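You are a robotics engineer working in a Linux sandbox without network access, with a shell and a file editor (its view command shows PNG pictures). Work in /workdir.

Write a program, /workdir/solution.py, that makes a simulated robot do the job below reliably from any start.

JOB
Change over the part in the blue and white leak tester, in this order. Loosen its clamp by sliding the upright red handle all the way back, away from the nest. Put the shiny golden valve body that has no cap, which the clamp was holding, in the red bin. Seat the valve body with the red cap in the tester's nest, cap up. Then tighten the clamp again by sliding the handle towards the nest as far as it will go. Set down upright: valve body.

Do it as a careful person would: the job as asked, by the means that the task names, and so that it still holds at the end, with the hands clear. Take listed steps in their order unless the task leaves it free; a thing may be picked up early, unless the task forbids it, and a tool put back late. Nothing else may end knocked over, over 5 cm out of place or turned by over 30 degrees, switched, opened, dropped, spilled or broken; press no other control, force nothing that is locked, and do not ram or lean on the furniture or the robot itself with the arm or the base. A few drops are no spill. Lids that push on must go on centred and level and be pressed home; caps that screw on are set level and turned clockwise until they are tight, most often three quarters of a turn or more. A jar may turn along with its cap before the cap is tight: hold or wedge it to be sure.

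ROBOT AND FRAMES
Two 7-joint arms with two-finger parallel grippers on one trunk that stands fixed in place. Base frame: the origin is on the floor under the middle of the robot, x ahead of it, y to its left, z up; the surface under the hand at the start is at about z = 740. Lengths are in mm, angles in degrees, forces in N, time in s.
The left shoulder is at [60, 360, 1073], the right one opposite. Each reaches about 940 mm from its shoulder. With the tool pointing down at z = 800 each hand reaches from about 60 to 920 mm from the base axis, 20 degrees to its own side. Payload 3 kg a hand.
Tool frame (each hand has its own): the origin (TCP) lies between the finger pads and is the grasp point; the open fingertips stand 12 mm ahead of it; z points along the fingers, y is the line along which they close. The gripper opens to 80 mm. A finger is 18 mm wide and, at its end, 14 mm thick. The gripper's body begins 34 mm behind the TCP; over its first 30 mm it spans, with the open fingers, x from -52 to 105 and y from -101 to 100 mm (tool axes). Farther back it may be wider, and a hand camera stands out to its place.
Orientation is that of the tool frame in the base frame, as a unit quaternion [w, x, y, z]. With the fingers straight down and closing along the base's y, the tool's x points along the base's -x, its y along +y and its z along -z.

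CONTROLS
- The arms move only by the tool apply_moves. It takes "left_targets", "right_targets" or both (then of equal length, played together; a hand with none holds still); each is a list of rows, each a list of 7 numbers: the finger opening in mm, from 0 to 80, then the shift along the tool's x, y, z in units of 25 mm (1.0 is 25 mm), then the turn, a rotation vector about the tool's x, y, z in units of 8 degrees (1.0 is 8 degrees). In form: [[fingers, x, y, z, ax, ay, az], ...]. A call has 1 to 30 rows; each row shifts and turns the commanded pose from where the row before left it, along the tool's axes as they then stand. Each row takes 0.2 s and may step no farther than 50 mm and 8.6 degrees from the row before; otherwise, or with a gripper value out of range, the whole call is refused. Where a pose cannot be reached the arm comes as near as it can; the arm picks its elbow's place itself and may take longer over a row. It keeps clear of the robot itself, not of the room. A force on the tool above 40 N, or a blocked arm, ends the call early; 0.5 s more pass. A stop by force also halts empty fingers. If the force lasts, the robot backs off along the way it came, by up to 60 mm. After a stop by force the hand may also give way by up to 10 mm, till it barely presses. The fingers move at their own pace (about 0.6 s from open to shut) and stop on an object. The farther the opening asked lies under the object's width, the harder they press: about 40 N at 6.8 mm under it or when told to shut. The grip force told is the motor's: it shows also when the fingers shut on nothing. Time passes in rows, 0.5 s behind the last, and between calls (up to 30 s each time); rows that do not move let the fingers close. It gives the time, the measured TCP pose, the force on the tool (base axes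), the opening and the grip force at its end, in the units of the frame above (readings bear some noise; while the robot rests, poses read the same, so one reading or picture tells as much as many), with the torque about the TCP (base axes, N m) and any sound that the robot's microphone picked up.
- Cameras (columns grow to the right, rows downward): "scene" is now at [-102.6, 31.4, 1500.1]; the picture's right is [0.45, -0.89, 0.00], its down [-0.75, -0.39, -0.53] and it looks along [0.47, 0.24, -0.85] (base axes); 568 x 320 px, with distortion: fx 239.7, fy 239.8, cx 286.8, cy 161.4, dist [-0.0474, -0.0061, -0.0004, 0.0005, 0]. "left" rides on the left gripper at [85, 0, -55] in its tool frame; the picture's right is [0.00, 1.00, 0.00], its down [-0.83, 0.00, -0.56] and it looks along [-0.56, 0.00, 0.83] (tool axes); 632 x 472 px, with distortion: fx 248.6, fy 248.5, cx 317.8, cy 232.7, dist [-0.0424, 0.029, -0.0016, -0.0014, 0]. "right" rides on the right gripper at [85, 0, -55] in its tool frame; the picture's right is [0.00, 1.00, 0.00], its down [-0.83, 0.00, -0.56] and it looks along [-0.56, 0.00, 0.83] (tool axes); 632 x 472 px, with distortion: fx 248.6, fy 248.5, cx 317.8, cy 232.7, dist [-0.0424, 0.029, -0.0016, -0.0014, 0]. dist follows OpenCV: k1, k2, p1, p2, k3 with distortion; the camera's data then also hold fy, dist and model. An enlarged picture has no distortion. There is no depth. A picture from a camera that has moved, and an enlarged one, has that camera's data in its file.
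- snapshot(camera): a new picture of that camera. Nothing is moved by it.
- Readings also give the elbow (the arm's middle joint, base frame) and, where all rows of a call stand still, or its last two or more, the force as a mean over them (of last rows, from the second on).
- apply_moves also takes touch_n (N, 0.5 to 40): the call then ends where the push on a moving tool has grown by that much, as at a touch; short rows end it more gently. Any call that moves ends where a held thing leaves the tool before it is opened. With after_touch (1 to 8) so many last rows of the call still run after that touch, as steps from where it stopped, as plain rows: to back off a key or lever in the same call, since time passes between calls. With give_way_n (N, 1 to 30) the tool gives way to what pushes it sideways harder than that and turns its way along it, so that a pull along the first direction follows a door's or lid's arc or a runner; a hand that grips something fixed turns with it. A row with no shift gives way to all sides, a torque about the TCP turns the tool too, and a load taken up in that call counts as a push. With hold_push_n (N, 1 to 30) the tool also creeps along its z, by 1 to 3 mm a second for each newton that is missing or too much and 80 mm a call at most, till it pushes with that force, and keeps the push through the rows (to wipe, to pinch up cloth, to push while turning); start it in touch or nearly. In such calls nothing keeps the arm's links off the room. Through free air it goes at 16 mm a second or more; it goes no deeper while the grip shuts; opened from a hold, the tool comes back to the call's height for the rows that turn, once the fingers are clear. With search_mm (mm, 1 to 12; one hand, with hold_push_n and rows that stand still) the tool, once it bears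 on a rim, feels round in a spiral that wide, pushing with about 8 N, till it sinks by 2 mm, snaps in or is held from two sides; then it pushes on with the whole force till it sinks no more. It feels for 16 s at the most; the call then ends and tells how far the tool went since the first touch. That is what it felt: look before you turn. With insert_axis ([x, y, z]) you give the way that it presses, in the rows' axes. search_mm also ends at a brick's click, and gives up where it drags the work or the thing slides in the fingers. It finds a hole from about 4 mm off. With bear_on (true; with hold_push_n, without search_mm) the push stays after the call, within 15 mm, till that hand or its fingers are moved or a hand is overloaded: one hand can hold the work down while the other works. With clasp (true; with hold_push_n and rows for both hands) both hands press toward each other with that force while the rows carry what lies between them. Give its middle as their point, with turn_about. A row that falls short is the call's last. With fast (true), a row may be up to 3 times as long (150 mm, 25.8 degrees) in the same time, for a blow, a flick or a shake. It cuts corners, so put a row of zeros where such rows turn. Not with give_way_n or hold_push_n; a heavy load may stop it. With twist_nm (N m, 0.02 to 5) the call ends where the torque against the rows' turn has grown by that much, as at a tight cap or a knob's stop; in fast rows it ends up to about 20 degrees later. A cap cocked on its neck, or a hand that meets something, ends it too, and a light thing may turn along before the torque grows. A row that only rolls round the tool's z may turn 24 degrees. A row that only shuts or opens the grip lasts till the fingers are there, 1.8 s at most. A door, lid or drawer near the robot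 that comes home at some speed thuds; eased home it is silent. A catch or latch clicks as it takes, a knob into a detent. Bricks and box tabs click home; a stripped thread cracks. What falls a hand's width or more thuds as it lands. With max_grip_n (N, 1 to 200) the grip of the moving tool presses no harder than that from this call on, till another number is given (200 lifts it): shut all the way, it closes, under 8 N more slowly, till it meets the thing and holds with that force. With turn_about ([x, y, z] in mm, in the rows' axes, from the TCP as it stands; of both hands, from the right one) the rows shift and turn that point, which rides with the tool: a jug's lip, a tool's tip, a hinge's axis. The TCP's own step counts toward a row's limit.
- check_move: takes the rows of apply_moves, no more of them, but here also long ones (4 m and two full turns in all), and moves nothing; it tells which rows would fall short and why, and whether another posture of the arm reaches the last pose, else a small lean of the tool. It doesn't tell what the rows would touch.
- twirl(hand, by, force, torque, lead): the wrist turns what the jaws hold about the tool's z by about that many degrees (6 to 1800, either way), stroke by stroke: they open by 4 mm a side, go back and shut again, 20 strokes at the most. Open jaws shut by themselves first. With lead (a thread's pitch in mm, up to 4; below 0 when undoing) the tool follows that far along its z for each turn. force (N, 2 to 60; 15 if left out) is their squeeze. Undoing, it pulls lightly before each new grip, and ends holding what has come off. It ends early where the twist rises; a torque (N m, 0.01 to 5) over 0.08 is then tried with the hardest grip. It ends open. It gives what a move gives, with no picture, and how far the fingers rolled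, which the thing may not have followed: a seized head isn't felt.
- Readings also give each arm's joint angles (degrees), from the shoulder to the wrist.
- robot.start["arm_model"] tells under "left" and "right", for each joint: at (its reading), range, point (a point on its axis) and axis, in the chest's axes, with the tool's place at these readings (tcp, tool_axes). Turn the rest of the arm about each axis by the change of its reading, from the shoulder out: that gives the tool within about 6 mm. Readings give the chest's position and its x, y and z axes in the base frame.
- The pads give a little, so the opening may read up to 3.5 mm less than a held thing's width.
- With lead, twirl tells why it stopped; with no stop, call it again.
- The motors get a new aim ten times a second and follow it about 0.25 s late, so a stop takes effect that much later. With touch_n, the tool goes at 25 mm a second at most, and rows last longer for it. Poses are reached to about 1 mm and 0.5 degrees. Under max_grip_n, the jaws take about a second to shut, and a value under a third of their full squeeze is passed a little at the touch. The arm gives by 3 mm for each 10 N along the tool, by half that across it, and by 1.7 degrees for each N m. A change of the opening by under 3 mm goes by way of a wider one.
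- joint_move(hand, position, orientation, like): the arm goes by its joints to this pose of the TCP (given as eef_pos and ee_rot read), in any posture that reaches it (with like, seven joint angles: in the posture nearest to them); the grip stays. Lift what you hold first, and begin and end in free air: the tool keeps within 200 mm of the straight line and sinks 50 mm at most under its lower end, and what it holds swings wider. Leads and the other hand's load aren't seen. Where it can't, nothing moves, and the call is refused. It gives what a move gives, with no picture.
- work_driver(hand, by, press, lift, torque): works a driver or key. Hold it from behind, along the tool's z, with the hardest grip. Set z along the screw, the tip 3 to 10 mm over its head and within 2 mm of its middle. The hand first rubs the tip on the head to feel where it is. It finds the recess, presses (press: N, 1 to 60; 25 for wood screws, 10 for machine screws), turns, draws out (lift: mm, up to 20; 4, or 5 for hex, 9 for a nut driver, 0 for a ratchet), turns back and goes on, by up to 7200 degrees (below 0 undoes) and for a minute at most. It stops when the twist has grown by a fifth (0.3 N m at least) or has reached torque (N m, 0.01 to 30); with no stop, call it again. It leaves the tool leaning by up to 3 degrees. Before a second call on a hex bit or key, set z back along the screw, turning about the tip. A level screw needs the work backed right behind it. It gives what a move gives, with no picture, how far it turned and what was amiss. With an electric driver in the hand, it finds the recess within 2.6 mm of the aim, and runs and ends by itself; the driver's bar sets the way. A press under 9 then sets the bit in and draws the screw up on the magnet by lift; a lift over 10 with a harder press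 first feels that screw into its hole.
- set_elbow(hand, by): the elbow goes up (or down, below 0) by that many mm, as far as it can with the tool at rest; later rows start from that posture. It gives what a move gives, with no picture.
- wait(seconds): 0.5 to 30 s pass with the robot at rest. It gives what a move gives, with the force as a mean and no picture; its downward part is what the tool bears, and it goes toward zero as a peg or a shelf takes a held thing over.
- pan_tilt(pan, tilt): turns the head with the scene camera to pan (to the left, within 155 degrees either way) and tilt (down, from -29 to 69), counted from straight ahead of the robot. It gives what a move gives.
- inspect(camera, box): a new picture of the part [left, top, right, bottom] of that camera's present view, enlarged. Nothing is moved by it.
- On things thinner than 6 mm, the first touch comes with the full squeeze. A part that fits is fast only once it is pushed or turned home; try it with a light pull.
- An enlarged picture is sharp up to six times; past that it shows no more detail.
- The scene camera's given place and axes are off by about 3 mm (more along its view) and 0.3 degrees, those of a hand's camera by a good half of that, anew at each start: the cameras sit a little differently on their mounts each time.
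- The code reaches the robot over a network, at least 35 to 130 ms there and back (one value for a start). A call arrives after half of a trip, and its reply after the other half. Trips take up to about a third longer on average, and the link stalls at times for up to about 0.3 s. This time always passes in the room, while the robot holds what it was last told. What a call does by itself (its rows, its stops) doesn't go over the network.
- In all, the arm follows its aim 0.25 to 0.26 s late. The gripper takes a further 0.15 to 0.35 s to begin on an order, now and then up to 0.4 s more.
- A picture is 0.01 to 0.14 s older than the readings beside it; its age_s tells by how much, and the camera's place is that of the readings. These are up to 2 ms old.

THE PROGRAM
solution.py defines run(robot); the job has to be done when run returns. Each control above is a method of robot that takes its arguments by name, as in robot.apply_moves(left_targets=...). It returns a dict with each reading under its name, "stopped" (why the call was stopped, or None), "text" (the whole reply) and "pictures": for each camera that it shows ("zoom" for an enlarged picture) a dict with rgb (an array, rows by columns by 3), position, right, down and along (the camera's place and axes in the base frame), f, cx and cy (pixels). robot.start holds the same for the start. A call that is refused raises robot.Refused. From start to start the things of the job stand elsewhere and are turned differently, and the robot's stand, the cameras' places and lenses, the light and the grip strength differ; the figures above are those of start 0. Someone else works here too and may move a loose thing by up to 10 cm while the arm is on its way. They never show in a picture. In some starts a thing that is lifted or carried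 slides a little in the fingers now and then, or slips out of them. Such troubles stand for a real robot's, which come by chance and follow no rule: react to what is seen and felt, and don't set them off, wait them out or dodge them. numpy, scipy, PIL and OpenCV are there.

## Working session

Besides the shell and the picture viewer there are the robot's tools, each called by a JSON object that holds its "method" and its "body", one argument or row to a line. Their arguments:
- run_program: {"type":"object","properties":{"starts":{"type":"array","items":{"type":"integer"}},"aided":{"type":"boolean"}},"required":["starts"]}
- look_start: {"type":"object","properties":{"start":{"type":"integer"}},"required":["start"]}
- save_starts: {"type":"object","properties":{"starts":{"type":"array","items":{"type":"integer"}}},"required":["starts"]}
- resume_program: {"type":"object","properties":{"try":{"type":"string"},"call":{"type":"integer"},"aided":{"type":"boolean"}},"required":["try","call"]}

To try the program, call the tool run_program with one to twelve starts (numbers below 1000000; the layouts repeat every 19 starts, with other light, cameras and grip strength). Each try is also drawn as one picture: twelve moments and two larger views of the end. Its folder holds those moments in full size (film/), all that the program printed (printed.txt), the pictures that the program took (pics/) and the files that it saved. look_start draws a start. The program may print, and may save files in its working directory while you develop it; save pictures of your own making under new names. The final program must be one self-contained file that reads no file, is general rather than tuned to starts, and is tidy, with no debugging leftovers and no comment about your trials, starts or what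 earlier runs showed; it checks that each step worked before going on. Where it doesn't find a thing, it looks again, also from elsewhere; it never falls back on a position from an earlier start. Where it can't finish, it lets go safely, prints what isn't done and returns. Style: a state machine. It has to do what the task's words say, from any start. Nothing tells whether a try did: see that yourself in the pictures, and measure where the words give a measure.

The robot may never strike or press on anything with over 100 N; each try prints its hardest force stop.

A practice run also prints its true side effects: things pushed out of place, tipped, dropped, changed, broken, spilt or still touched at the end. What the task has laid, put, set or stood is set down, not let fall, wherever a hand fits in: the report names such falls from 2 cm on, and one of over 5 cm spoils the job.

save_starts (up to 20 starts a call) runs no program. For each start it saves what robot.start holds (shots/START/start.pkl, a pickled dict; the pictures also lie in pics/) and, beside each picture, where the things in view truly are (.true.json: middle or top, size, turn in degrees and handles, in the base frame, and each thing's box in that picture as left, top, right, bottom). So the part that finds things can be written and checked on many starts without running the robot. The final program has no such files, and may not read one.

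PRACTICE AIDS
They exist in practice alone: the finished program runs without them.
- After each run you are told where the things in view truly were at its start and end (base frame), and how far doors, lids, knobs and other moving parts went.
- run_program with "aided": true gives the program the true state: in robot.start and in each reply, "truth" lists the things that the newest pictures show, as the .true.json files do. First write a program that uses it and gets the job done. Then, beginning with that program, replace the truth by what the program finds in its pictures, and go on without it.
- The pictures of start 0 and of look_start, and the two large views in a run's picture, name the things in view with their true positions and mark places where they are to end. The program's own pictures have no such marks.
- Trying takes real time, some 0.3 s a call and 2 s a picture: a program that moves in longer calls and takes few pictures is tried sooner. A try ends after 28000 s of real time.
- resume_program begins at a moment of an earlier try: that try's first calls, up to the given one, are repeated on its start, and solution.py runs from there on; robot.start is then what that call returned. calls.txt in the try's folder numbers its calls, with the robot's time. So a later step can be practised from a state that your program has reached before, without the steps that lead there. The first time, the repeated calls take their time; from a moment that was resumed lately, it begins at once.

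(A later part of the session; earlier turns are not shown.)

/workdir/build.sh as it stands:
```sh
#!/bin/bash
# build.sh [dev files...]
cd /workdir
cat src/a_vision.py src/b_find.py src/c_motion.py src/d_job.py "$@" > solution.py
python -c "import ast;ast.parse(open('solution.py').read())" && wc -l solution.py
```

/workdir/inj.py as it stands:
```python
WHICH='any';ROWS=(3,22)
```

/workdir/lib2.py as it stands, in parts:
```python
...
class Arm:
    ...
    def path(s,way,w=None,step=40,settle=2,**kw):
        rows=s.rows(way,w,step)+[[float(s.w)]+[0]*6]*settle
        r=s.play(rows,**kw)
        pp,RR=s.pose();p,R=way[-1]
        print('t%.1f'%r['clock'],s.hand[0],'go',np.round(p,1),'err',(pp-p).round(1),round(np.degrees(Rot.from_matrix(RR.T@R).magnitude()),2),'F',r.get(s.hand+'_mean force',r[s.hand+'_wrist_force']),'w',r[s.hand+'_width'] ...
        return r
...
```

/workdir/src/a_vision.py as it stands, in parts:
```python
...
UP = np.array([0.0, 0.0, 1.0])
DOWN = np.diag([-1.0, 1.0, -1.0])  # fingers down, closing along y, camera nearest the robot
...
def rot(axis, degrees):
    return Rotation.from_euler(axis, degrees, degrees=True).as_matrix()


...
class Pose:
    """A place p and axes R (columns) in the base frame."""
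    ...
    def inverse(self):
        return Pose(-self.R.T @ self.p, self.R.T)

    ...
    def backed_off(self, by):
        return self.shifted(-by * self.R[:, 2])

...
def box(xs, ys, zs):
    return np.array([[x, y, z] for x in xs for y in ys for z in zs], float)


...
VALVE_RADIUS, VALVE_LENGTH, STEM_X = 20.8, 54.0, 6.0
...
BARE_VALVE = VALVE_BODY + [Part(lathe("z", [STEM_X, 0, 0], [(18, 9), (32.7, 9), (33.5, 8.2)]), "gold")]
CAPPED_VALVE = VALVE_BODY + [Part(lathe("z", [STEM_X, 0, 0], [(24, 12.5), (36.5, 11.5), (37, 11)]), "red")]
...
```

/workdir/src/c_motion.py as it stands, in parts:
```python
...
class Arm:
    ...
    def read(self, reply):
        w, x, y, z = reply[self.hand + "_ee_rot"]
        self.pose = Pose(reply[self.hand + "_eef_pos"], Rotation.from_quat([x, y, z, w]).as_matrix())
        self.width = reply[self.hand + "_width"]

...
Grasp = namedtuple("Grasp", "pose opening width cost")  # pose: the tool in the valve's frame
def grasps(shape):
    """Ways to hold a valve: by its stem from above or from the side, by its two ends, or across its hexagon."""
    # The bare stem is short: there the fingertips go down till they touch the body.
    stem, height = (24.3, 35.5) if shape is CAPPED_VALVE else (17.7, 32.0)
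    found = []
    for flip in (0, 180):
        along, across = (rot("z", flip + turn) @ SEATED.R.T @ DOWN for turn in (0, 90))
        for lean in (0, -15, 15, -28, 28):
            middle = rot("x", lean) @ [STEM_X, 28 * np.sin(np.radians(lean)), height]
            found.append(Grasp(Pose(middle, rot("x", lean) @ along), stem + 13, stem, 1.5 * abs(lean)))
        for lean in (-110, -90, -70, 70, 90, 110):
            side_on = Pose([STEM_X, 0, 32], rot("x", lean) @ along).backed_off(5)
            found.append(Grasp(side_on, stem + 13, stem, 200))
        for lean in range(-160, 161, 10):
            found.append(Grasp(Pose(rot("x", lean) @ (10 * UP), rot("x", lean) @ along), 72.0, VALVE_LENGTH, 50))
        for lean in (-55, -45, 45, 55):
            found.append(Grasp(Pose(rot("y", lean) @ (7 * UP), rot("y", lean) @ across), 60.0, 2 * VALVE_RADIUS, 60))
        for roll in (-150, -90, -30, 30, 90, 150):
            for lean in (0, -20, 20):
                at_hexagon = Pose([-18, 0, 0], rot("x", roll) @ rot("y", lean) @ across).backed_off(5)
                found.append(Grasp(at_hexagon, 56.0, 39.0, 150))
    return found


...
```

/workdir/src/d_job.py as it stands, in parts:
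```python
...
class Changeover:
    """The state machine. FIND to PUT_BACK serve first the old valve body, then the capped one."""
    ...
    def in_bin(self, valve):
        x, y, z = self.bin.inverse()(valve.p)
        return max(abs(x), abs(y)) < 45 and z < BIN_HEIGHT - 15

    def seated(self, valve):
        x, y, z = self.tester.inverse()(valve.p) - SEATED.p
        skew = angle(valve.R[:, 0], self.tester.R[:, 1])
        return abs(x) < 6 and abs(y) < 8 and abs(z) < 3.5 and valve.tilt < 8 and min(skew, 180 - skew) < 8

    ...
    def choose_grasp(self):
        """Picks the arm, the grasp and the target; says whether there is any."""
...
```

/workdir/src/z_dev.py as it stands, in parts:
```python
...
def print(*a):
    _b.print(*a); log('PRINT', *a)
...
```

```bash
cd /workdir; sed -i 's/Pose(\[-18, 0, 0\], rot("x", roll)/Pose([-21, 0, 0], rot("x", roll)/; s/at_hexagon, 56.0, 39.0, 150/at_hexagon, 54.0, 37.5, 150/' src/c_motion.py
cat > t24.py <<'E'
import glob,sys,time,collections
for f in sorted(glob.glob('/workdir/src/[a-d]_*.py')):exec(open(f).read())
def mk(side):
    a=Arm.__new__(Arm);a.hand='left' if side>0 else 'right';a.shoulder=np.array([60,360*side,1073.]);a.aim=Pose([500,0,950],DOWN);a.reaches=lambda w:True;return a
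rng=np.random.default_rng(1)
def world():
    c=Changeover.__new__(Changeover);c.left,c.right=mk(1),mk(-1);c.arm=c.left;c.use=lambda a:setattr(c,'arm',a)
    N=np.array([rng.choice([740,790]),rng.choice([85,135,185]),768.]);c.tester=Pose(N,np.eye(3));c.slide=0
    c.bin=Pose([rng.uniform(320,650),N[1]-rng.uniform(190,260),740],rot('z',rng.uniform(0,90)))
    c.clutter=[box([-65,65],[-90,90],[18])+[N[0]-185,N[1]+65,740],box([-60,60],[-60,60],[60])+[N[0]-210,N[1]-385,740]]
    return c,N
res=collections.Counter();t0=time.time();fails=[]
for k in range(int(sys.argv[1])):
    c,N=world();c.shape=CAPPED_VALVE if k%2 else BARE_VALVE
    where=sys.argv[2]
    roll=rng.choice([-112,-60,-37,37,60,112]);yaw=-90+rng.normal(0,30)
    if where=='nest': p=N+[0,rng.uniform(-12,2),20.8];yaw=-90;roll=rng.choice([-120,-60,-37,37,60,120])
    elif where=='bin': c.shape=BARE_VALVE;p=c.bin([*rng.uniform(-25,25,2),24.8])
    else:
        while 1:
            p=np.array([N[0]-rng.uniform(76,380),N[1]+rng.uniform(-170,30),760.8])
            if abs(c.bin.inverse()(p)[:2]).max()>88:break
        if c.shape is BARE_VALVE:c.clutter.append(box([-21,21],[-27,27],[60])+[N[0]-340,N[1]-55,740])
        if np.linalg.norm(p[:2]-N[:2]-[-340,-55])<55:continue
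    c.valve=Pose(p,rot('z',yaw)@rot('x',roll));path=[]
    if where=='end':c.valve=Pose(p+[0,0,6],rot('z',rng.uniform(0,360))@rot('y',rng.choice([90,-90])))
    for step in range(6):
        if not c.choose_grasp():ok=False;break
        path.append('%d/%d'%(c.grasp.width,c.target.tilt));c.valve=c.target
        if c.target.tilt<1 and (c.seated(c.valve) if c.shape is CAPPED_VALVE else c.in_bin(c.valve)):ok=True;break
    else: ok=False
    res[(ok,' '.join(path))]+=1
    if not ok:fails.append((np.round(p-N).astype(int).tolist(),int(yaw),int(roll),path))
print(where,sum(n for (ok,_),n in res.items() if ok),'/',sum(res.values()),'%.0fs'%(time.time()-t0));print(res.most_common(8));print(fails[:8])
E
for w in bench nest bin end; do python t24.py 60 $w & done; wait
```

```text
end 0 / 48 3s
[((False, ''), 48)]
[([-316, -109, -7], -112, 37, []), ([-223, 26, -7], -98, -37, []), ([-111, -45, -7], -93, 37, []), ([-271, 1, -7], -84, 112, []), ([-338, 5, -7], -122, -37, []), ([-141, -42, -7], -84, -37, []), ([-83, -35, -7], -67, 60, []), ([-329, -157, -7], -138, 60, [])]
bin 22 / 60 16s
[((False, ''), 38), ((True, '17/0'), 15), ((True, '17/59 17/0'), 6), ((True, '17/59 54/0 17/0'), 1)]
[([-101, -184, -3], -76, -60, []), ([-132, -238, -3], -102, 112, []), ([-469, -243, -3], -110, -37, []), ([-284, -254, -3], -63, 37, []), ([-158, -200, -3], -98, 60, []), ([-189, -203, -3], -109, -60, []), ([-381, -211, -3], -58, 37, []), ([-229, -225, -3], -93, -112, [])]
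nest 36 / 60 21s
[((False, ''), 24), ((True, '17/59 17/0'), 9), ((True, '17/0'), 9), ((True, '24/0 24/0'), 6), ((True, '24/59 24/0'), 6), ((True, '24/0'), 5), ((True, '17/59 54/0 17/0'), 1)]
[([0, 0, 21], -90, -120, []), ([0, -9, 21], -90, -60, []), ([0, -1, 21], -90, 120, []), ([0, -11, 21], -90, -60, []), ([0, -5, 21], -90, 120, []), ([0, 1, 21], -90, -60, []), ([0, 0, 21], -90, 120, []), ([0, -8, 21], -90, -60, [])]
bench 39 / 50 23s
[((False, ''), 11), ((True, '17/0'), 9), ((True, '24/0 24/0'), 6), ((True, '24/0'), 6), ((True, '54/59 17/0'), 5), ((True, '54/0 17/0'), 3), ((True, '54/106 54/59 24/0'), 3), ((True, '54/59 24/0'), 2)]
[([-125, 24, -7], -102, 112, []), ([-315, -132, -7], -63, 37, []), ([-254, -2, -7], -121, -112, []), ([-116, -69, -7], -46, -112, []), ([-268, -47, -7], -163, 112, []), ([-306, -157, -7], -59, 112, []), ([-205, -55, -7], -36, -112, []), ([-92, -128, -7], -108, -37, [])]
```

```bash
cd /workdir; python - <<'E'
p='src/c_motion.py';s=open(p).read()
s=s.replace('rot("x", lean) @ (10 * UP)','rot("x", lean) @ (12 * UP)')
s=s.replace('''        for lean in (-55, -45, 45, 55):
            found.append(Grasp(Pose(rot("y", lean) @ (7 * UP), rot("y", lean) @ across), 60.0, 2 * VALVE_RADIUS, 60))
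''','''        for lean in (-50, 50):
            aslant = Pose([np.sign(lean) * 6, 0, 0], rot("y", lean) @ across).backed_off(7)
            found.append(Grasp(aslant, 58.0, 2 * VALVE_RADIUS, 60))
''')
s=s.replace('''"""Ways to hold a valve: by its stem from above or from the side, by its two ends, or across its hexagon."""''','''"""Ways to hold a valve: by its stem from above or the side, by its ends, across its body or its hexagon."""''')
open(p,'w').write(s)
E
for w in bench end; do python t24.py 60 $w & done; wait; ./build.sh src/z_dev.py inj.py src/y_drop.py
```

```text
end 4 / 48 3s
[((False, ''), 44), ((True, '41/0 24/0'), 3), ((True, '41/0 17/0'), 1)]
[([-316, -109, -7], -112, 37, []), ([-223, 26, -7], -98, -37, []), ([-111, -45, -7], -93, 37, []), ([-271, 1, -7], -84, 112, []), ([-338, 5, -7], -122, -37, []), ([-141, -42, -7], -84, -37, []), ([-83, -35, -7], -67, 60, []), ([-78, -118, -7], -82, 60, [])]
bench 43 / 50 21s
[((True, '17/0'), 9), ((False, ''), 7), ((True, '24/0 24/0'), 6), ((True, '54/59 17/0'), 6), ((True, '24/0'), 6), ((True, '54/106 54/59 24/0'), 5), ((True, '54/0 17/0'), 3), ((True, '54/59 24/0 24/0'), 2)]
[([-315, -132, -7], -63, 37, []), ([-116, -69, -7], -46, -112, []), ([-268, -47, -7], -163, 112, []), ([-306, -157, -7], -59, 112, []), ([-92, -128, -7], -108, -37, []), ([-224, -95, -7], -87, -60, []), ([-286, -3, -7], -140, 112, [])]
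1202 solution.py
```

{"method": "run_program", "body": {
  "starts": [33,34,35,38,39,40],
  "aided": true
}}

```text
start 33: the program ran to its end; ended at 141 s after 112 calls; force stops 0; side effects: capped body was dropped, not set down; picture: runs/019_start33/film.png
truly, at the start (base frame, mm): tester clamp middle [740.0, 45.0, 811.0], slid to 27.0 (shut 0.0, open 35.0); cracked valve body middle [740.0, 135.0, 795.0], turned -90.0 degrees; scrap bin middle [524.0, -37.0, 770.0], turned 9.0 degrees; capped valve body middle [400.0, 80.0, 767.0], turned -90.0 degrees; leak tester nest top [740.0, 135.0, 768.0], turned -90.0 degrees; press ram middle [800.0, -190.0, 966.0], slid to 0.0 (shut 0.0, open 42.0); rework bin middle [530.0, -250.0, 770.0], turned -88.0 degrees; press lever middle [812.0, -240.0, 1095.0], turned to -0.0 degrees (shut 0.0, open 100.0); marking punch middle [800.0, -190.0, 867.0], slid to -0.0 (shut 0.0, open 5.0); finished parts tray middle [555.0, 200.0, 750.0], turned -90.0 degrees; air valve lever middle [850.0, 124.0, 924.0], turned to 0.0 degrees (shut 0.0, open 90.0); brass valve blank middle [595.0, 400.0, 771.0], turned -88.0 degrees; red dust cap middle [400.0, 74.0, 791.0], turned -90.0 degrees; sponge middle [530.0, -430.0, 756.0]; test button middle [850.0, 30.0, 897.0], slid to -0.0 (shut 0.0, open 4.0); brass valve blank middle [525.0, 470.0, 771.0], turned -96.0 degrees
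truly, at the end (base frame, mm): tester clamp middle [740.0, 18.0, 811.0], slid to 0.0 (shut 0.0, open 35.0); cracked valve body middle [525.0, -37.0, 771.0], turned -89.0 degrees; scrap bin middle [524.0, -37.0, 770.0], turned 9.0 degrees; capped valve body middle [649.0, 125.0, 764.0], turned -91.0 degrees; leak tester nest top [740.0, 135.0, 768.0], turned -90.0 degrees; air valve lever middle [850.0, 124.0, 924.0], turned to 0.0 degrees (shut 0.0, open 90.0); red dust cap middle [628.0, 120.0, 776.0], turned -91.0 degrees; test button middle [850.0, 30.0, 897.0], slid to -0.0 (shut 0.0, open 4.0); finished parts tray middle [552.0, 200.0, 750.0], turned -91.0 degrees; small spray bottle trigger middle [295.0, -670.0, 920.0], turned to -0.0 degrees (shut 0.0, open 20.0); thread plug gauge middle [890.0, 300.0, 753.0], turned -82.0 degrees; press ram middle [800.0, -190.0, 966.0], slid to 0.0 (shut 0.0, open 42.0); brass valve blank middle [595.0, 400.0, 771.0], turned -88.0 degrees; small spray bottle middle [300.0, -640.0, 852.0], turned 80.0 degrees; bench scale tare button middle [739.0, 425.0, 759.0], slid to -0.0 (shut 0.0, open 2.0); sponge middle [530.0, -430.0, 756.0]
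truly, parts that move: tester clamp slides from 0 (shut) to 35 (open) mm: 27 at the start, -0 to 27.6 on the way, 0 at the end; press ram slides from 0 (shut) to 42 (open) mm: 0 at the start, 0 to 0 on the way, 0 at the end; press lever turns from 0 (shut) to 100 (open) degrees: -0 at the start, -0 to -0 on the way, -0 at the end; marking punch slides from 0 (shut) to 5 (open) mm: -0 at the start, -0 to -0 on the way, -0 at the end; air valve lever turns from 0 (shut) to 90 (open) degrees: 0 at the start, 0 to 0 on the way, 0 at the end; test button slides from 0 (shut) to 4 (open) mm: -0 at the start, -0 to -0 on the way, -0 at the end; bench scale tare button slides from 0 (shut) to 2 (open) mm: -0 at the start, -0 to -0 on the way, -0 at the end; brush switch turns from -30 (shut) to 30 (open) degrees: -30 at the start, -30 to -30 on the way, -30 at the end
INJECTED DROP capped [701. 129. 879.]
CARRY: the held thing left the tool
PLAN: there is no room to grasp the valve body
PLAN: there is no room to grasp the valve body
PLAN: there is no room to grasp the valve body
PLAN: there is no room to grasp the valve body
PLAN: there is no room to grasp the valve body
Not done: seat the capped valve body in the nest; tighten the clamp

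start 34: the program ran to its end; ended at 166 s after 125 calls; force stops 0; side effects: capped body was dropped, not set down; capped valve body was let fall 7 cm into its place; picture: runs/019_start34/film.png
truly, at the start (base frame, mm): tester clamp middle [740.0, 95.0, 811.0], slid to 27.0 (shut 0.0, open 35.0); cracked valve body middle [740.0, 185.0, 795.0], turned -90.0 degrees; scrap bin middle [326.0, -8.0, 770.0], turned 98.0 degrees; capped valve body middle [400.0, 130.0, 767.0], turned -90.0 degrees; leak tester nest top [740.0, 185.0, 768.0], turned -90.0 degrees; press lever middle [812.0, -190.0, 1095.0], turned to -0.0 degrees (shut 0.0, open 100.0); finished parts tray middle [555.0, 250.0, 750.0], turned -90.0 degrees; red dust cap middle [400.0, 124.0, 791.0], turned -90.0 degrees; press ram middle [800.0, -140.0, 966.0], slid to 0.0 (shut 0.0, open 42.0); brass valve blank middle [595.0, 450.0, 771.0], turned -88.0 degrees; rework bin middle [530.0, -200.0, 770.0], turned -88.0 degrees; brass valve blank middle [525.0, 520.0, 771.0], turned -96.0 degrees; marking punch middle [800.0, -140.0, 867.0], slid to -0.0 (shut 0.0, open 5.0); blank tray middle [560.0, 520.0, 750.0], turned -90.0 degrees; sponge middle [530.0, -380.0, 756.0]; air valve lever middle [850.0, 174.0, 924.0], turned to 0.0 degrees (shut 0.0, open 90.0)
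truly, at the end (base frame, mm): tester clamp middle [740.0, 68.0, 811.0], slid to -0.0 (shut 0.0, open 35.0); cracked valve body middle [326.0, -9.0, 771.0], turned -89.0 degrees; scrap bin middle [326.0, -8.0, 770.0], turned 98.0 degrees; capped valve body middle [473.0, 134.0, 760.0], turned -88.0 degrees; leak tester nest top [740.0, 185.0, 768.0], turned -90.0 degrees; red dust cap middle [496.0, 129.0, 753.0], turned -88.0 degrees; finished parts tray middle [558.0, 252.0, 750.0], turned -89.0 degrees; small spray bottle trigger middle [295.0, -620.0, 920.0], turned to -0.0 degrees (shut 0.0, open 20.0); small spray bottle middle [300.0, -590.0, 852.0], turned 80.0 degrees; air valve lever middle [850.0, 174.0, 924.0], turned to 0.0 degrees (shut 0.0, open 90.0); test button middle [850.0, 80.0, 897.0], slid to -0.0 (shut 0.0, open 4.0); brass valve blank middle [595.0, 450.0, 771.0], turned -88.0 degrees; rework bin middle [530.0, -200.0, 770.0], turned -88.0 degrees; oil jug middle [620.0, -565.0, 812.0], turned 10.0 degrees; press ram middle [800.0, -140.0, 966.0], slid to 0.0 (shut 0.0, open 42.0); sponge middle [530.0, -380.0, 756.0]
truly, parts that move: tester clamp slides from 0 (shut) to 35 (open) mm: 27 at the start, -0 to 27.5 on the way, -0 at the end; press lever turns from 0 (shut) to 100 (open) degrees: -0 at the start, -0 to -0 on the way, -0 at the end; press ram slides from 0 (shut) to 42 (open) mm: 0 at the start, 0 to 0 on the way, 0 at the end; marking punch slides from 0 (shut) to 5 (open) mm: -0 at the start, -0 to -0 on the way, -0 at the end; air valve lever turns from 0 (shut) to 90 (open) degrees: 0 at the start, 0 to 0 on the way, 0 at the end; small spray bottle trigger turns from 0 (shut) to 20 (open) degrees: -0 at the start, -0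 to -0 on the way, -0 at the end; test button slides from 0 (shut) to 4 (open) mm: -0 at the start, -0 to -0 on the way, -0 at the end; bench scale tare button slides from 0 (shut) to 2 (open) mm: -0 at the start, -0 to -0 on the way, -0 at the end
INJECTED DROP capped [425. 130. 875.]
CARRY: the held thing left the tool
PLAN: there is no room to grasp the valve body
PLAN: there is no room to grasp the valve body
PLAN: there is no room to grasp the valve body
PLAN: there is no room to grasp the valve body
PLAN: there is no room to grasp the valve body
Not done: seat the capped valve body in the nest; tighten the clamp

start 35: the program ran to its end; ended at 151 s after 117 calls; force stops 0; side effects: capped body was dropped, not set down; picture: runs/019_start35/film.png
truly, at the start (base frame, mm): tester clamp middle [790.0, -5.0, 811.0], slid to 27.0 (shut 0.0, open 35.0); cracked valve body middle [790.0, 85.0, 795.0], turned -90.0 degrees; scrap bin middle [376.0, -178.0, 770.0], turned -171.0 degrees; capped valve body middle [450.0, 30.0, 767.0], turned -90.0 degrees; leak tester nest top [790.0, 85.0, 768.0], turned -90.0 degrees; finished parts tray middle [605.0, 150.0, 750.0], turned -90.0 degrees; red dust cap middle [450.0, 24.0, 791.0], turned -90.0 degrees; brass valve blank middle [645.0, 350.0, 771.0], turned -88.0 degrees; brass valve blank middle [575.0, 420.0, 771.0], turned -96.0 degrees; rework bin middle [580.0, -300.0, 770.0], turned -88.0 degrees; press lever middle [862.0, -290.0, 1095.0], turned to -0.0 degrees (shut 0.0, open 100.0); press ram middle [850.0, -240.0, 966.0], slid to 0.0 (shut 0.0, open 42.0); blank tray middle [610.0, 420.0, 750.0], turned -90.0 degrees; brass valve blank middle [575.0, 490.0, 771.0],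 turned -86.0 degrees; air valve lever middle [900.0, 74.0, 924.0], turned to 0.0 degrees (shut 0.0, open 90.0); brass valve blank middle [645.0, 490.0, 771.0], turned 93.0 degrees
truly, at the end (base frame, mm): tester clamp middle [790.0, -32.0, 811.0], slid to -0.0 (shut 0.0, open 35.0); cracked valve body middle [373.0, -178.0, 771.0], turned -89.0 degrees; scrap bin middle [376.0, -178.0, 770.0], turned -171.0 degrees; capped valve body middle [702.0, 115.0, 770.0], turned -168.0 degrees; leak tester nest top [790.0, 85.0, 768.0], turned -90.0 degrees; air valve lever middle [900.0, 74.0, 924.0], turned to 0.0 degrees (shut 0.0, open 90.0); red dust cap middle [693.0, 137.0, 766.0], turned -168.0 degrees; test button middle [900.0, -20.0, 897.0], slid to -0.0 (shut 0.0, open 4.0); finished parts tray middle [586.0, 154.0, 750.0], turned -94.0 degrees; thread plug gauge middle [940.0, 250.0, 753.0], turned -82.0 degrees; brass valve blank middle [645.0, 350.0, 771.0], turned -88.0 degrees; small spray bottle trigger middle [345.0, -720.0, 920.0], turned to -0.0 degrees (shut 0.0, open 20.0); bench scale tare button middle [789.0, 375.0, 759.0], slid to -0.0 (shut 0.0, open 2.0); small spray bottle middle [350.0, -690.0, 852.0], turned 80.0 degrees; press ram middle [850.0, -240.0, 966.0], slid to 0.0 (shut 0.0, open 42.0); blank tray middle [610.0, 420.0, 750.0], turned -90.0 degrees
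truly, parts that move: tester clamp slides from 0 (shut) to 35 (open) mm: 27 at the start, -0 to 27 on the way, -0 at the end; press lever turns from 0 (shut) to 100 (open) degrees: -0 at the start, -0 to -0 on the way, -0 at the end; press ram slides from 0 (shut) to 42 (open) mm: 0 at the start, 0 to 0 on the way, 0 at the end; air valve lever turns from 0 (shut) to 90 (open) degrees: 0 at the start, 0 to 0 on the way, 0 at the end; small spray bottle trigger turns from 0 (shut) to 20 (open) degrees: -0 at the start, -0 to -0 on the way, -0 at the end; test button slides from 0 (shut) to 4 (open) mm: -0 at the start, -0 to -0 on the way, -0 at the end; marking punch slides from 0 (shut) to 5 (open) mm: -0 at the start, -0 to -0 on the way, -0 at the end; bench scale tare button slides from 0 (shut) to 2 (open) mm: -0 at the start, -0 to -0 on the way, -0 at the end
INJECTED DROP capped [750.  80. 879.]
CARRY: the held thing left the tool
PLAN: there is no room to grasp the valve body
PLAN: there is no room to grasp the valve body
PLAN: there is no room to grasp the valve body
PLAN: there is no room to grasp the valve body
PLAN: there is no room to grasp the valve body
Not done: seat the capped valve body in the nest; tighten the clamp

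start 38: the program ran to its end; ended at 153 s after 121 calls; force stops 0; side effects: capped body was dropped, not set down; picture: runs/019_start38/film.png
truly, at the start (base frame, mm): tester clamp middle [790.0, 95.0, 811.0], slid to 27.0 (shut 0.0, open 35.0); cracked valve body middle [790.0, 185.0, 795.0], turned -90.0 degrees; scrap bin middle [522.0, -14.0, 770.0], turned 132.0 degrees; capped valve body middle [450.0, 130.0, 767.0], turned -90.0 degrees; leak tester nest top [790.0, 185.0, 768.0], turned -90.0 degrees; press lever middle [862.0, -190.0, 1095.0], turned to -0.0 degrees (shut 0.0, open 100.0); press ram middle [850.0, -140.0, 966.0], slid to 0.0 (shut 0.0, open 42.0); marking punch middle [850.0, -140.0, 867.0], slid to -0.0 (shut 0.0, open 5.0); rework bin middle [580.0, -200.0, 770.0], turned -88.0 degrees; finished parts tray middle [605.0, 250.0, 750.0], turned -90.0 degrees; brass valve blank middle [645.0, 450.0, 771.0], turned -88.0 degrees; red dust cap middle [450.0, 124.0, 791.0], turned -90.0 degrees; brass valve blank middle [575.0, 520.0, 771.0], turned -96.0 degrees; sponge middle [580.0, -380.0, 756.0]; blank tray middle [610.0, 520.0, 750.0], turned -90.0 degrees; brush switch middle [797.0, -380.0, 780.0], turned to -30.0 degrees (shut -30.0, open 30.0)
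truly, at the end (base frame, mm): tester clamp middle [790.0, 68.0, 811.0], slid to -0.0 (shut 0.0, open 35.0); cracked valve body middle [569.0, -16.0, 763.0], turned -68.0 degrees; scrap bin middle [529.0, -20.0, 770.0], turned 136.0 degrees; capped valve body middle [390.0, 18.0, 764.0], turned 123.0 degrees; leak tester nest top [790.0, 185.0, 768.0], turned -90.0 degrees; red dust cap middle [404.0, 35.0, 776.0], turned 123.0 degrees; small spray bottle trigger middle [345.0, -620.0, 920.0], turned to -0.0 degrees (shut 0.0, open 20.0); rework bin middle [580.0, -200.0, 770.0], turned -88.0 degrees; small spray bottle middle [350.0, -590.0, 852.0], turned 80.0 degrees; finished parts tray middle [605.0, 250.0, 750.0], turned -90.0 degrees; oil jug middle [670.0, -565.0, 812.0], turned 10.0 degrees; sponge middle [580.0, -380.0, 756.0]; press ram middle [850.0, -140.0, 966.0], slid to 0.0 (shut 0.0, open 42.0)
truly, parts that move: tester clamp slides from 0 (shut) to 35 (open) mm: 27 at the start, -0 to 27.5 on the way, -0 at the end; press lever turns from 0 (shut) to 100 (open) degrees: -0 at the start, -0 to -0 on the way, -0 at the end; press ram slides from 0 (shut) to 42 (open) mm: 0 at the start, 0 to 0 on the way, 0 at the end; marking punch slides from 0 (shut) to 5 (open) mm: -0 at the start, -0 to -0 on the way, -0 at the end; brush switch turns from -30 (shut) to 30 (open) degrees: -30 at the start, -30 to -30 on the way, -30 at the end; small spray bottle trigger turns from 0 (shut) to 20 (open) degrees: -0 at the start, -0 to -0 on the way, -0 at the end; test button slides from 0 (shut) to 4 (open) mm: -0 at the start, -0 to -0 on the way, -0 at the end; air valve lever turns from 0 (shut) to 90 (open) degrees: 0 at the start, 0 to 0 on the way, 0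 at the end
INJECTED DROP capped [449. 126. 880.]
CARRY: the held thing left the tool
PLAN: there is no room to grasp the valve body
PLAN: there is no room to grasp the valve body
PLAN: there is no room to grasp the valve body
PLAN: there is no room to grasp the valve body
PLAN: there is no room to grasp the valve body
Not done: seat the capped valve body in the nest; tighten the clamp

start 39: the program ran to its end; ended at 178 s after 137 calls; force stops 0; side effects: cracked body was dropped, not set down; cracked valve body was let fall 6 cm into its place; picture: runs/019_start39/film.png
truly, at the start (base frame, mm): tester clamp middle [740.0, 45.0, 811.0], slid to 27.0 (shut 0.0, open 35.0); cracked valve body middle [740.0, 135.0, 795.0], turned -90.0 degrees; scrap bin middle [396.0, -59.0, 770.0], turned 19.0 degrees; capped valve body middle [400.0, 80.0, 767.0], turned -90.0 degrees; leak tester nest top [740.0, 135.0, 768.0], turned -90.0 degrees; finished parts tray middle [555.0, 200.0, 750.0], turned -90.0 degrees; brass valve blank middle [595.0, 400.0, 771.0], turned -88.0 degrees; rework bin middle [530.0, -250.0, 770.0], turned -88.0 degrees; press ram middle [800.0, -190.0, 966.0], slid to 0.0 (shut 0.0, open 42.0); press lever middle [812.0, -240.0, 1095.0], turned to -0.0 degrees (shut 0.0, open 100.0); brass valve blank middle [525.0, 470.0, 771.0], turned -96.0 degrees; air valve lever middle [850.0, 124.0, 924.0], turned to 0.0 degrees (shut 0.0, open 90.0); marking punch middle [800.0, -190.0, 867.0], slid to -0.0 (shut 0.0, open 5.0); blank tray middle [560.0, 470.0, 750.0], turned -90.0 degrees; bench scale tare button middle [739.0, 425.0, 759.0], slid to -0.0 (shut 0.0, open 2.0); red dust cap middle [400.0, 74.0, 791.0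], turned -90.0 degrees
truly, at the end (base frame, mm): tester clamp middle [740.0, 18.0, 811.0], slid to -0.0 (shut 0.0, open 35.0); cracked valve body middle [749.0, 126.0, 790.0], turned -83.0 degrees; scrap bin middle [396.0, -59.0, 770.0], turned 19.0 degrees; capped valve body middle [400.0, 80.0, 767.0], turned -90.0 degrees; leak tester nest top [740.0, 135.0, 768.0], turned -90.0 degrees; air valve lever middle [850.0, 124.0, 924.0], turned to 0.0 degrees (shut 0.0, open 90.0); test button middle [850.0, 30.0, 897.0], slid to -0.0 (shut 0.0, open 4.0); finished parts tray middle [555.0, 200.0, 750.0], turned -90.0 degrees; small spray bottle trigger middle [295.0, -670.0, 920.0], turned to -0.0 degrees (shut 0.0, open 20.0); thread plug gauge middle [890.0, 300.0, 753.0], turned -82.0 degrees; press ram middle [800.0, -190.0, 966.0], slid to 0.0 (shut 0.0, open 42.0); red dust cap middle [400.0, 74.0, 791.0], turned -90.0 degrees; brass valve blank middle [595.0, 400.0, 771.0], turned -88.0 degrees; small spray bottle middle [300.0, -640.0, 852.0], turned 80.0 degrees; bench scale tare button middle [739.0, 425.0, 759.0], slid to -0.0 (shut 0.0, open 2.0); sponge middle [530.0, -430.0, 756.0]
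truly, parts that move: tester clamp slides from 0 (shut) to 35 (open) mm: 27 at the start, -0 to 27 on the way, -0 at the end; press ram slides from 0 (shut) to 42 (open) mm: 0 at the start, 0 to 0 on the way, 0 at the end; press lever turns from 0 (shut) to 100 (open) degrees: -0 at the start, -0 to -0 on the way, -0 at the end; air valve lever turns from 0 (shut) to 90 (open) degrees: 0 at the start, 0 to 0 on the way, 0 at the end; marking punch slides from 0 (shut) to 5 (open) mm: -0 at the start, -0 to -0 on the way, -0 at the end; bench scale tare button slides from 0 (shut) to 2 (open) mm: -0 at the start, -0 to -0 on the way, -0 at the end; small spray bottle trigger turns from 0 (shut) to 20 (open) degrees: -0 at the start, -0 to -0 on the way, -0 at the end; test button slides from 0 (shut) to 4 (open) mm: -0 at the start, -0 to -0 on the way, -0 at the end
INJECTED DROP bare [718. 130. 881.]
CARRY: the held thing left the tool
PLAN: there is no room to grasp the valve body
PLAN: there is no room to grasp the valve body
GRASP: the fingers missed the valve body
GRASP: the valve body is no longer where it was seen
GRASP: the fingers missed the valve body
PLAN: there is no room to grasp the valve body
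GRASP: the valve body is no longer where it was seen
PLAN: there is no room to grasp the valve body
Not done: put the old valve body in the red bin; seat the capped valve body in the nest; tighten the clamp

start 40: the program ran to its end; ended at 463 s after 291 calls; force stops 0; side effects: cracked body was dropped, not set down; cracked valve body was let fall 8 cm into its place; picture: runs/019_start40/film.png
truly, at the start (base frame, mm): tester clamp middle [740.0, 45.0, 811.0], slid to 27.0 (shut 0.0, open 35.0); cracked valve body middle [740.0, 135.0, 795.0], turned -90.0 degrees; scrap bin middle [346.0, -51.0, 770.0], turned 13.0 degrees; capped valve body middle [400.0, 80.0, 767.0], turned -90.0 degrees; leak tester nest top [740.0, 135.0, 768.0], turned -90.0 degrees; press lever middle [812.0, -240.0, 1095.0], turned to -0.0 degrees (shut 0.0, open 100.0); press ram middle [800.0, -190.0, 966.0], slid to 0.0 (shut 0.0, open 42.0); marking punch middle [800.0, -190.0, 867.0], slid to -0.0 (shut 0.0, open 5.0); brass valve blank middle [595.0, 400.0, 771.0], turned -88.0 degrees; finished parts tray middle [555.0, 200.0, 750.0], turned -90.0 degrees; brass valve blank middle [525.0, 470.0, 771.0], turned -96.0 degrees; blank tray middle [560.0, 470.0, 750.0], turned -90.0 degrees; bench scale tare button middle [739.0, 425.0, 759.0], slid to -0.0 (shut 0.0, open 2.0); air valve lever middle [850.0, 124.0, 924.0], turned to 0.0 degrees (shut 0.0, open 90.0); test button middle [850.0, 30.0, 897.0], slid to -0.0 (shut 0.0, open 4.0); rework bin middle [530.0, -250.0, 770.0], turned -88.0 degrees
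truly, at the end (base frame, mm): tester clamp middle [740.0, 18.0, 811.0], slid to -0.0 (shut 0.0, open 35.0); cracked valve body middle [435.0, 37.0, 759.0], turned -95.0 degrees; scrap bin middle [346.0, -51.0, 770.0], turned 13.0 degrees; capped valve body middle [400.0, 80.0, 767.0], turned -92.0 degrees; leak tester nest top [740.0, 135.0, 768.0], turned -90.0 degrees; red dust cap middle [399.0, 74.0, 791.0], turned -92.0 degrees; finished parts tray middle [555.0, 200.0, 750.0], turned -90.0 degrees; small spray bottle trigger middle [295.0, -670.0, 920.0], turned to -0.0 degrees (shut 0.0, open 20.0); small spray bottle middle [300.0, -640.0, 852.0], turned 80.0 degrees; rework bin middle [530.0, -250.0, 770.0], turned -88.0 degrees; test button middle [850.0, 30.0, 897.0], slid to -0.0 (shut 0.0, open 4.0); air valve lever middle [850.0, 124.0, 924.0], turned to 0.0 degrees (shut 0.0, open 90.0); sponge middle [530.0, -430.0, 756.0]; brass valve blank middle [595.0, 400.0, 771.0], turned -88.0 degrees; oil jug middle [620.0, -615.0, 812.0], turned 10.0 degrees; press ram middle [800.0, -190.0, 966.0], slid to 0.0 (shut 0.0, open 42.0)
truly, parts that move: tester clamp slides from 0 (shut) to 35 (open) mm: 27 at the start, -0 to 27.4 on the way, -0 at the end; press lever turns from 0 (shut) to 100 (open) degrees: -0 at the start, -0 to -0 on the way, -0 at the end; press ram slides from 0 (shut) to 42 (open) mm: 0 at the start, 0 to 0 on the way, 0 at the end; marking punch slides from 0 (shut) to 5 (open) mm: -0 at the start, -0 to -0 on the way, -0 at the end; bench scale tare button slides from 0 (shut) to 2 (open) mm: -0 at the start, -0 to -0 on the way, -0 at the end; air valve lever turns from 0 (shut) to 90 (open) degrees: 0 at the start, 0 to 0 on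 the way, 0 at the end; test button slides from 0 (shut) to 4 (open) mm: -0 at the start, -0 to -0 on the way, -0 at the end; feeder speed dial turns from -50 (shut) to 50 (open) degrees: 0 at the start, 0 to 0 on the way, 0 at the end
INJECTED DROP bare [494.  35. 879.]
CARRY: the held thing left the tool
FIND: the valve body is not in sight
FIND: the valve body is not in sight
FIND: the valve body is not in sight
FIND: the valve body is not in sight
FIND: the valve body is not in sight
Not done: put the old valve body in the red bin; seat the capped valve body in the nest; tighten the clamp
```

```bash
cd /workdir; for s in 33 34 35 38 39 40; do echo == $s; awk '/INJECTED/{f=1} f' runs/019_start$s/log.txt | grep "EXAMINED" | head -2 | cut -c1-140; done; grep "EXAMINED\|LOAD\| bin (" runs/019_start38/log.txt | head -14 | cut -c1-130; tail -8 runs/019_start38/calls.txt;  ls runs/019_start38/pics | tail -4; cat runs/019_start38/pics/$(ls runs/019_start38/pics | grep json | tail -1) | tr -d ' \n' | cut -c1-500
```

```text
== 33
  89.2     EXAMINED ([654.8 124.4 761. ] yaw -91.3 tilt 60.8) true [[649.00, 125.00, 764.00], -91.00, 60]
  99.2     EXAMINED ([654.7 124.5 760.5] yaw -91.2 tilt 61.0) true [[649.00, 125.00, 764.00], -91.00, 60]
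== 34
  97.1     EXAMINED ([467.5 133.4 761.1] yaw -88.4 tilt 108.3) true [[473.00, 134.00, 760.00], -88.00, 107]
 110.4     EXAMINED ([467.1 133.4 761. ] yaw -87.9 tilt 107.3) true [[473.00, 134.00, 760.00], -88.00, 107]
== 35
  99.3     EXAMINED ([702.3 107.8 771.5] yaw -166.3 tilt 90.7) true [[702.00, 115.00, 770.00], -168.00, 94]
 109.3     EXAMINED ([703.9 107.9 772.3] yaw -175.6 tilt 108.0) true [[702.00, 115.00, 770.00], -168.00, 94]
== 38
  92.6     EXAMINED None true [[390.00, 18.00, 764.00], 123.00, 60]
 100.2     EXAMINED ([387.4  14.9 759. ] yaw 122.7 tilt 57.7) true [[390.00, 18.00, 764.00], 123.00, 60]
== 39
  52.4     EXAMINED ([742.8 125.1 789.2] yaw -86.1 tilt 94.1) true [[749.00, 126.00, 790.00], -84.00, 90]
  62.9     EXAMINED ([742.5 125.4 790. ] yaw -85.7 tilt 95.2) true [[749.00, 126.00, 790.00], -84.00, 90]
== 40
  60.5     EXAMINED None true [[435.00, 37.00, 759.00], -95.00, 114]
  68.0     EXAMINED None true [[435.00, 37.00, 759.00], -95.00, 114]
   9.0     bin ([521.4 -13.1 740. ] yaw 41.8 tilt 0.0)
  33.5     EXAMINED ([791.7 184.5 785.3] yaw -90.7 tilt 0.9) true [[790.00, 185.00, 795.00], -90.00, 0]
  43.4     LOAD same ([791.2 187.  788.1] yaw -91.3 tilt 0.0) true [[790.00, 187.00, 795.00], -90.00, 0]
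  45.1     LOAD same ([790.7 187.  842.8] yaw -91.0 tilt 0.1) true [[790.00, 187.00, 850.00], -90.00, 0]
  49.4     LOAD same ([521.8 -14.4 845. ] yaw -90.4 tilt 0.2) true [[522.00, -14.00, 852.00], -88.00, 0]
  49.4     bin ([522.4 -14.5 740. ] yaw 41.7 tilt 0.0)
  65.7     bin ([522.9 -14.5 740. ] yaw 41.6 tilt 0.0)
  65.7     EXAMINED ([522.2 -12.  764. ] yaw -88.8 tilt 2.3) true [[522.00, -11.00, 771.00], -88.00, 0]
  73.8     bin ([523.3 -14.7 740. ] yaw 41.8 tilt 0.1)
  73.8     EXAMINED ([451.5 129.5 759.1] yaw -90.1 tilt 1.2) true [[450.00, 130.00, 767.00], -90.00, 0]
  80.9     LOAD same ([451.5 132.  759.8] yaw -89.4 tilt 0.0) true [[450.00, 132.00, 768.00], -90.00, 3]
  83.0     LOAD same ([451.  131.3 843.7] yaw -88.1 tilt 0.1) true [[450.00, 130.00, 851.00], -90.00, 3]
  92.6     bin ([529.8 -20.5 740. ] yaw 45.6 tilt 0.0)
  92.6     EXAMINED None true [[390.00, 18.00, 764.00], 123.00, 60]
114 145.3 s apply_moves
115 145.4 s snapshot
116 146.8 s apply_moves
117 149.3 s apply_moves
118 149.4 s snapshot
119 151.4 s apply_moves
120 151.5 s snapshot
121 153.1 s apply_moves
141_left.json
141_left.png
143_left.json
143_left.png
{"position":[353.7,14.2,987.7],"right":[-0.0001,1.0,-0.0033],"down":[0.8276,0.0019,0.5612],"along":[0.5612,-0.0026,-0.8276],"f":248.6,"cx":317.8,"cy":232.7,"fy":248.5,"dist":[-0.0424,0.029,-0.0016,-0.0014,0],"model":"radial","age_s":0.043}
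```

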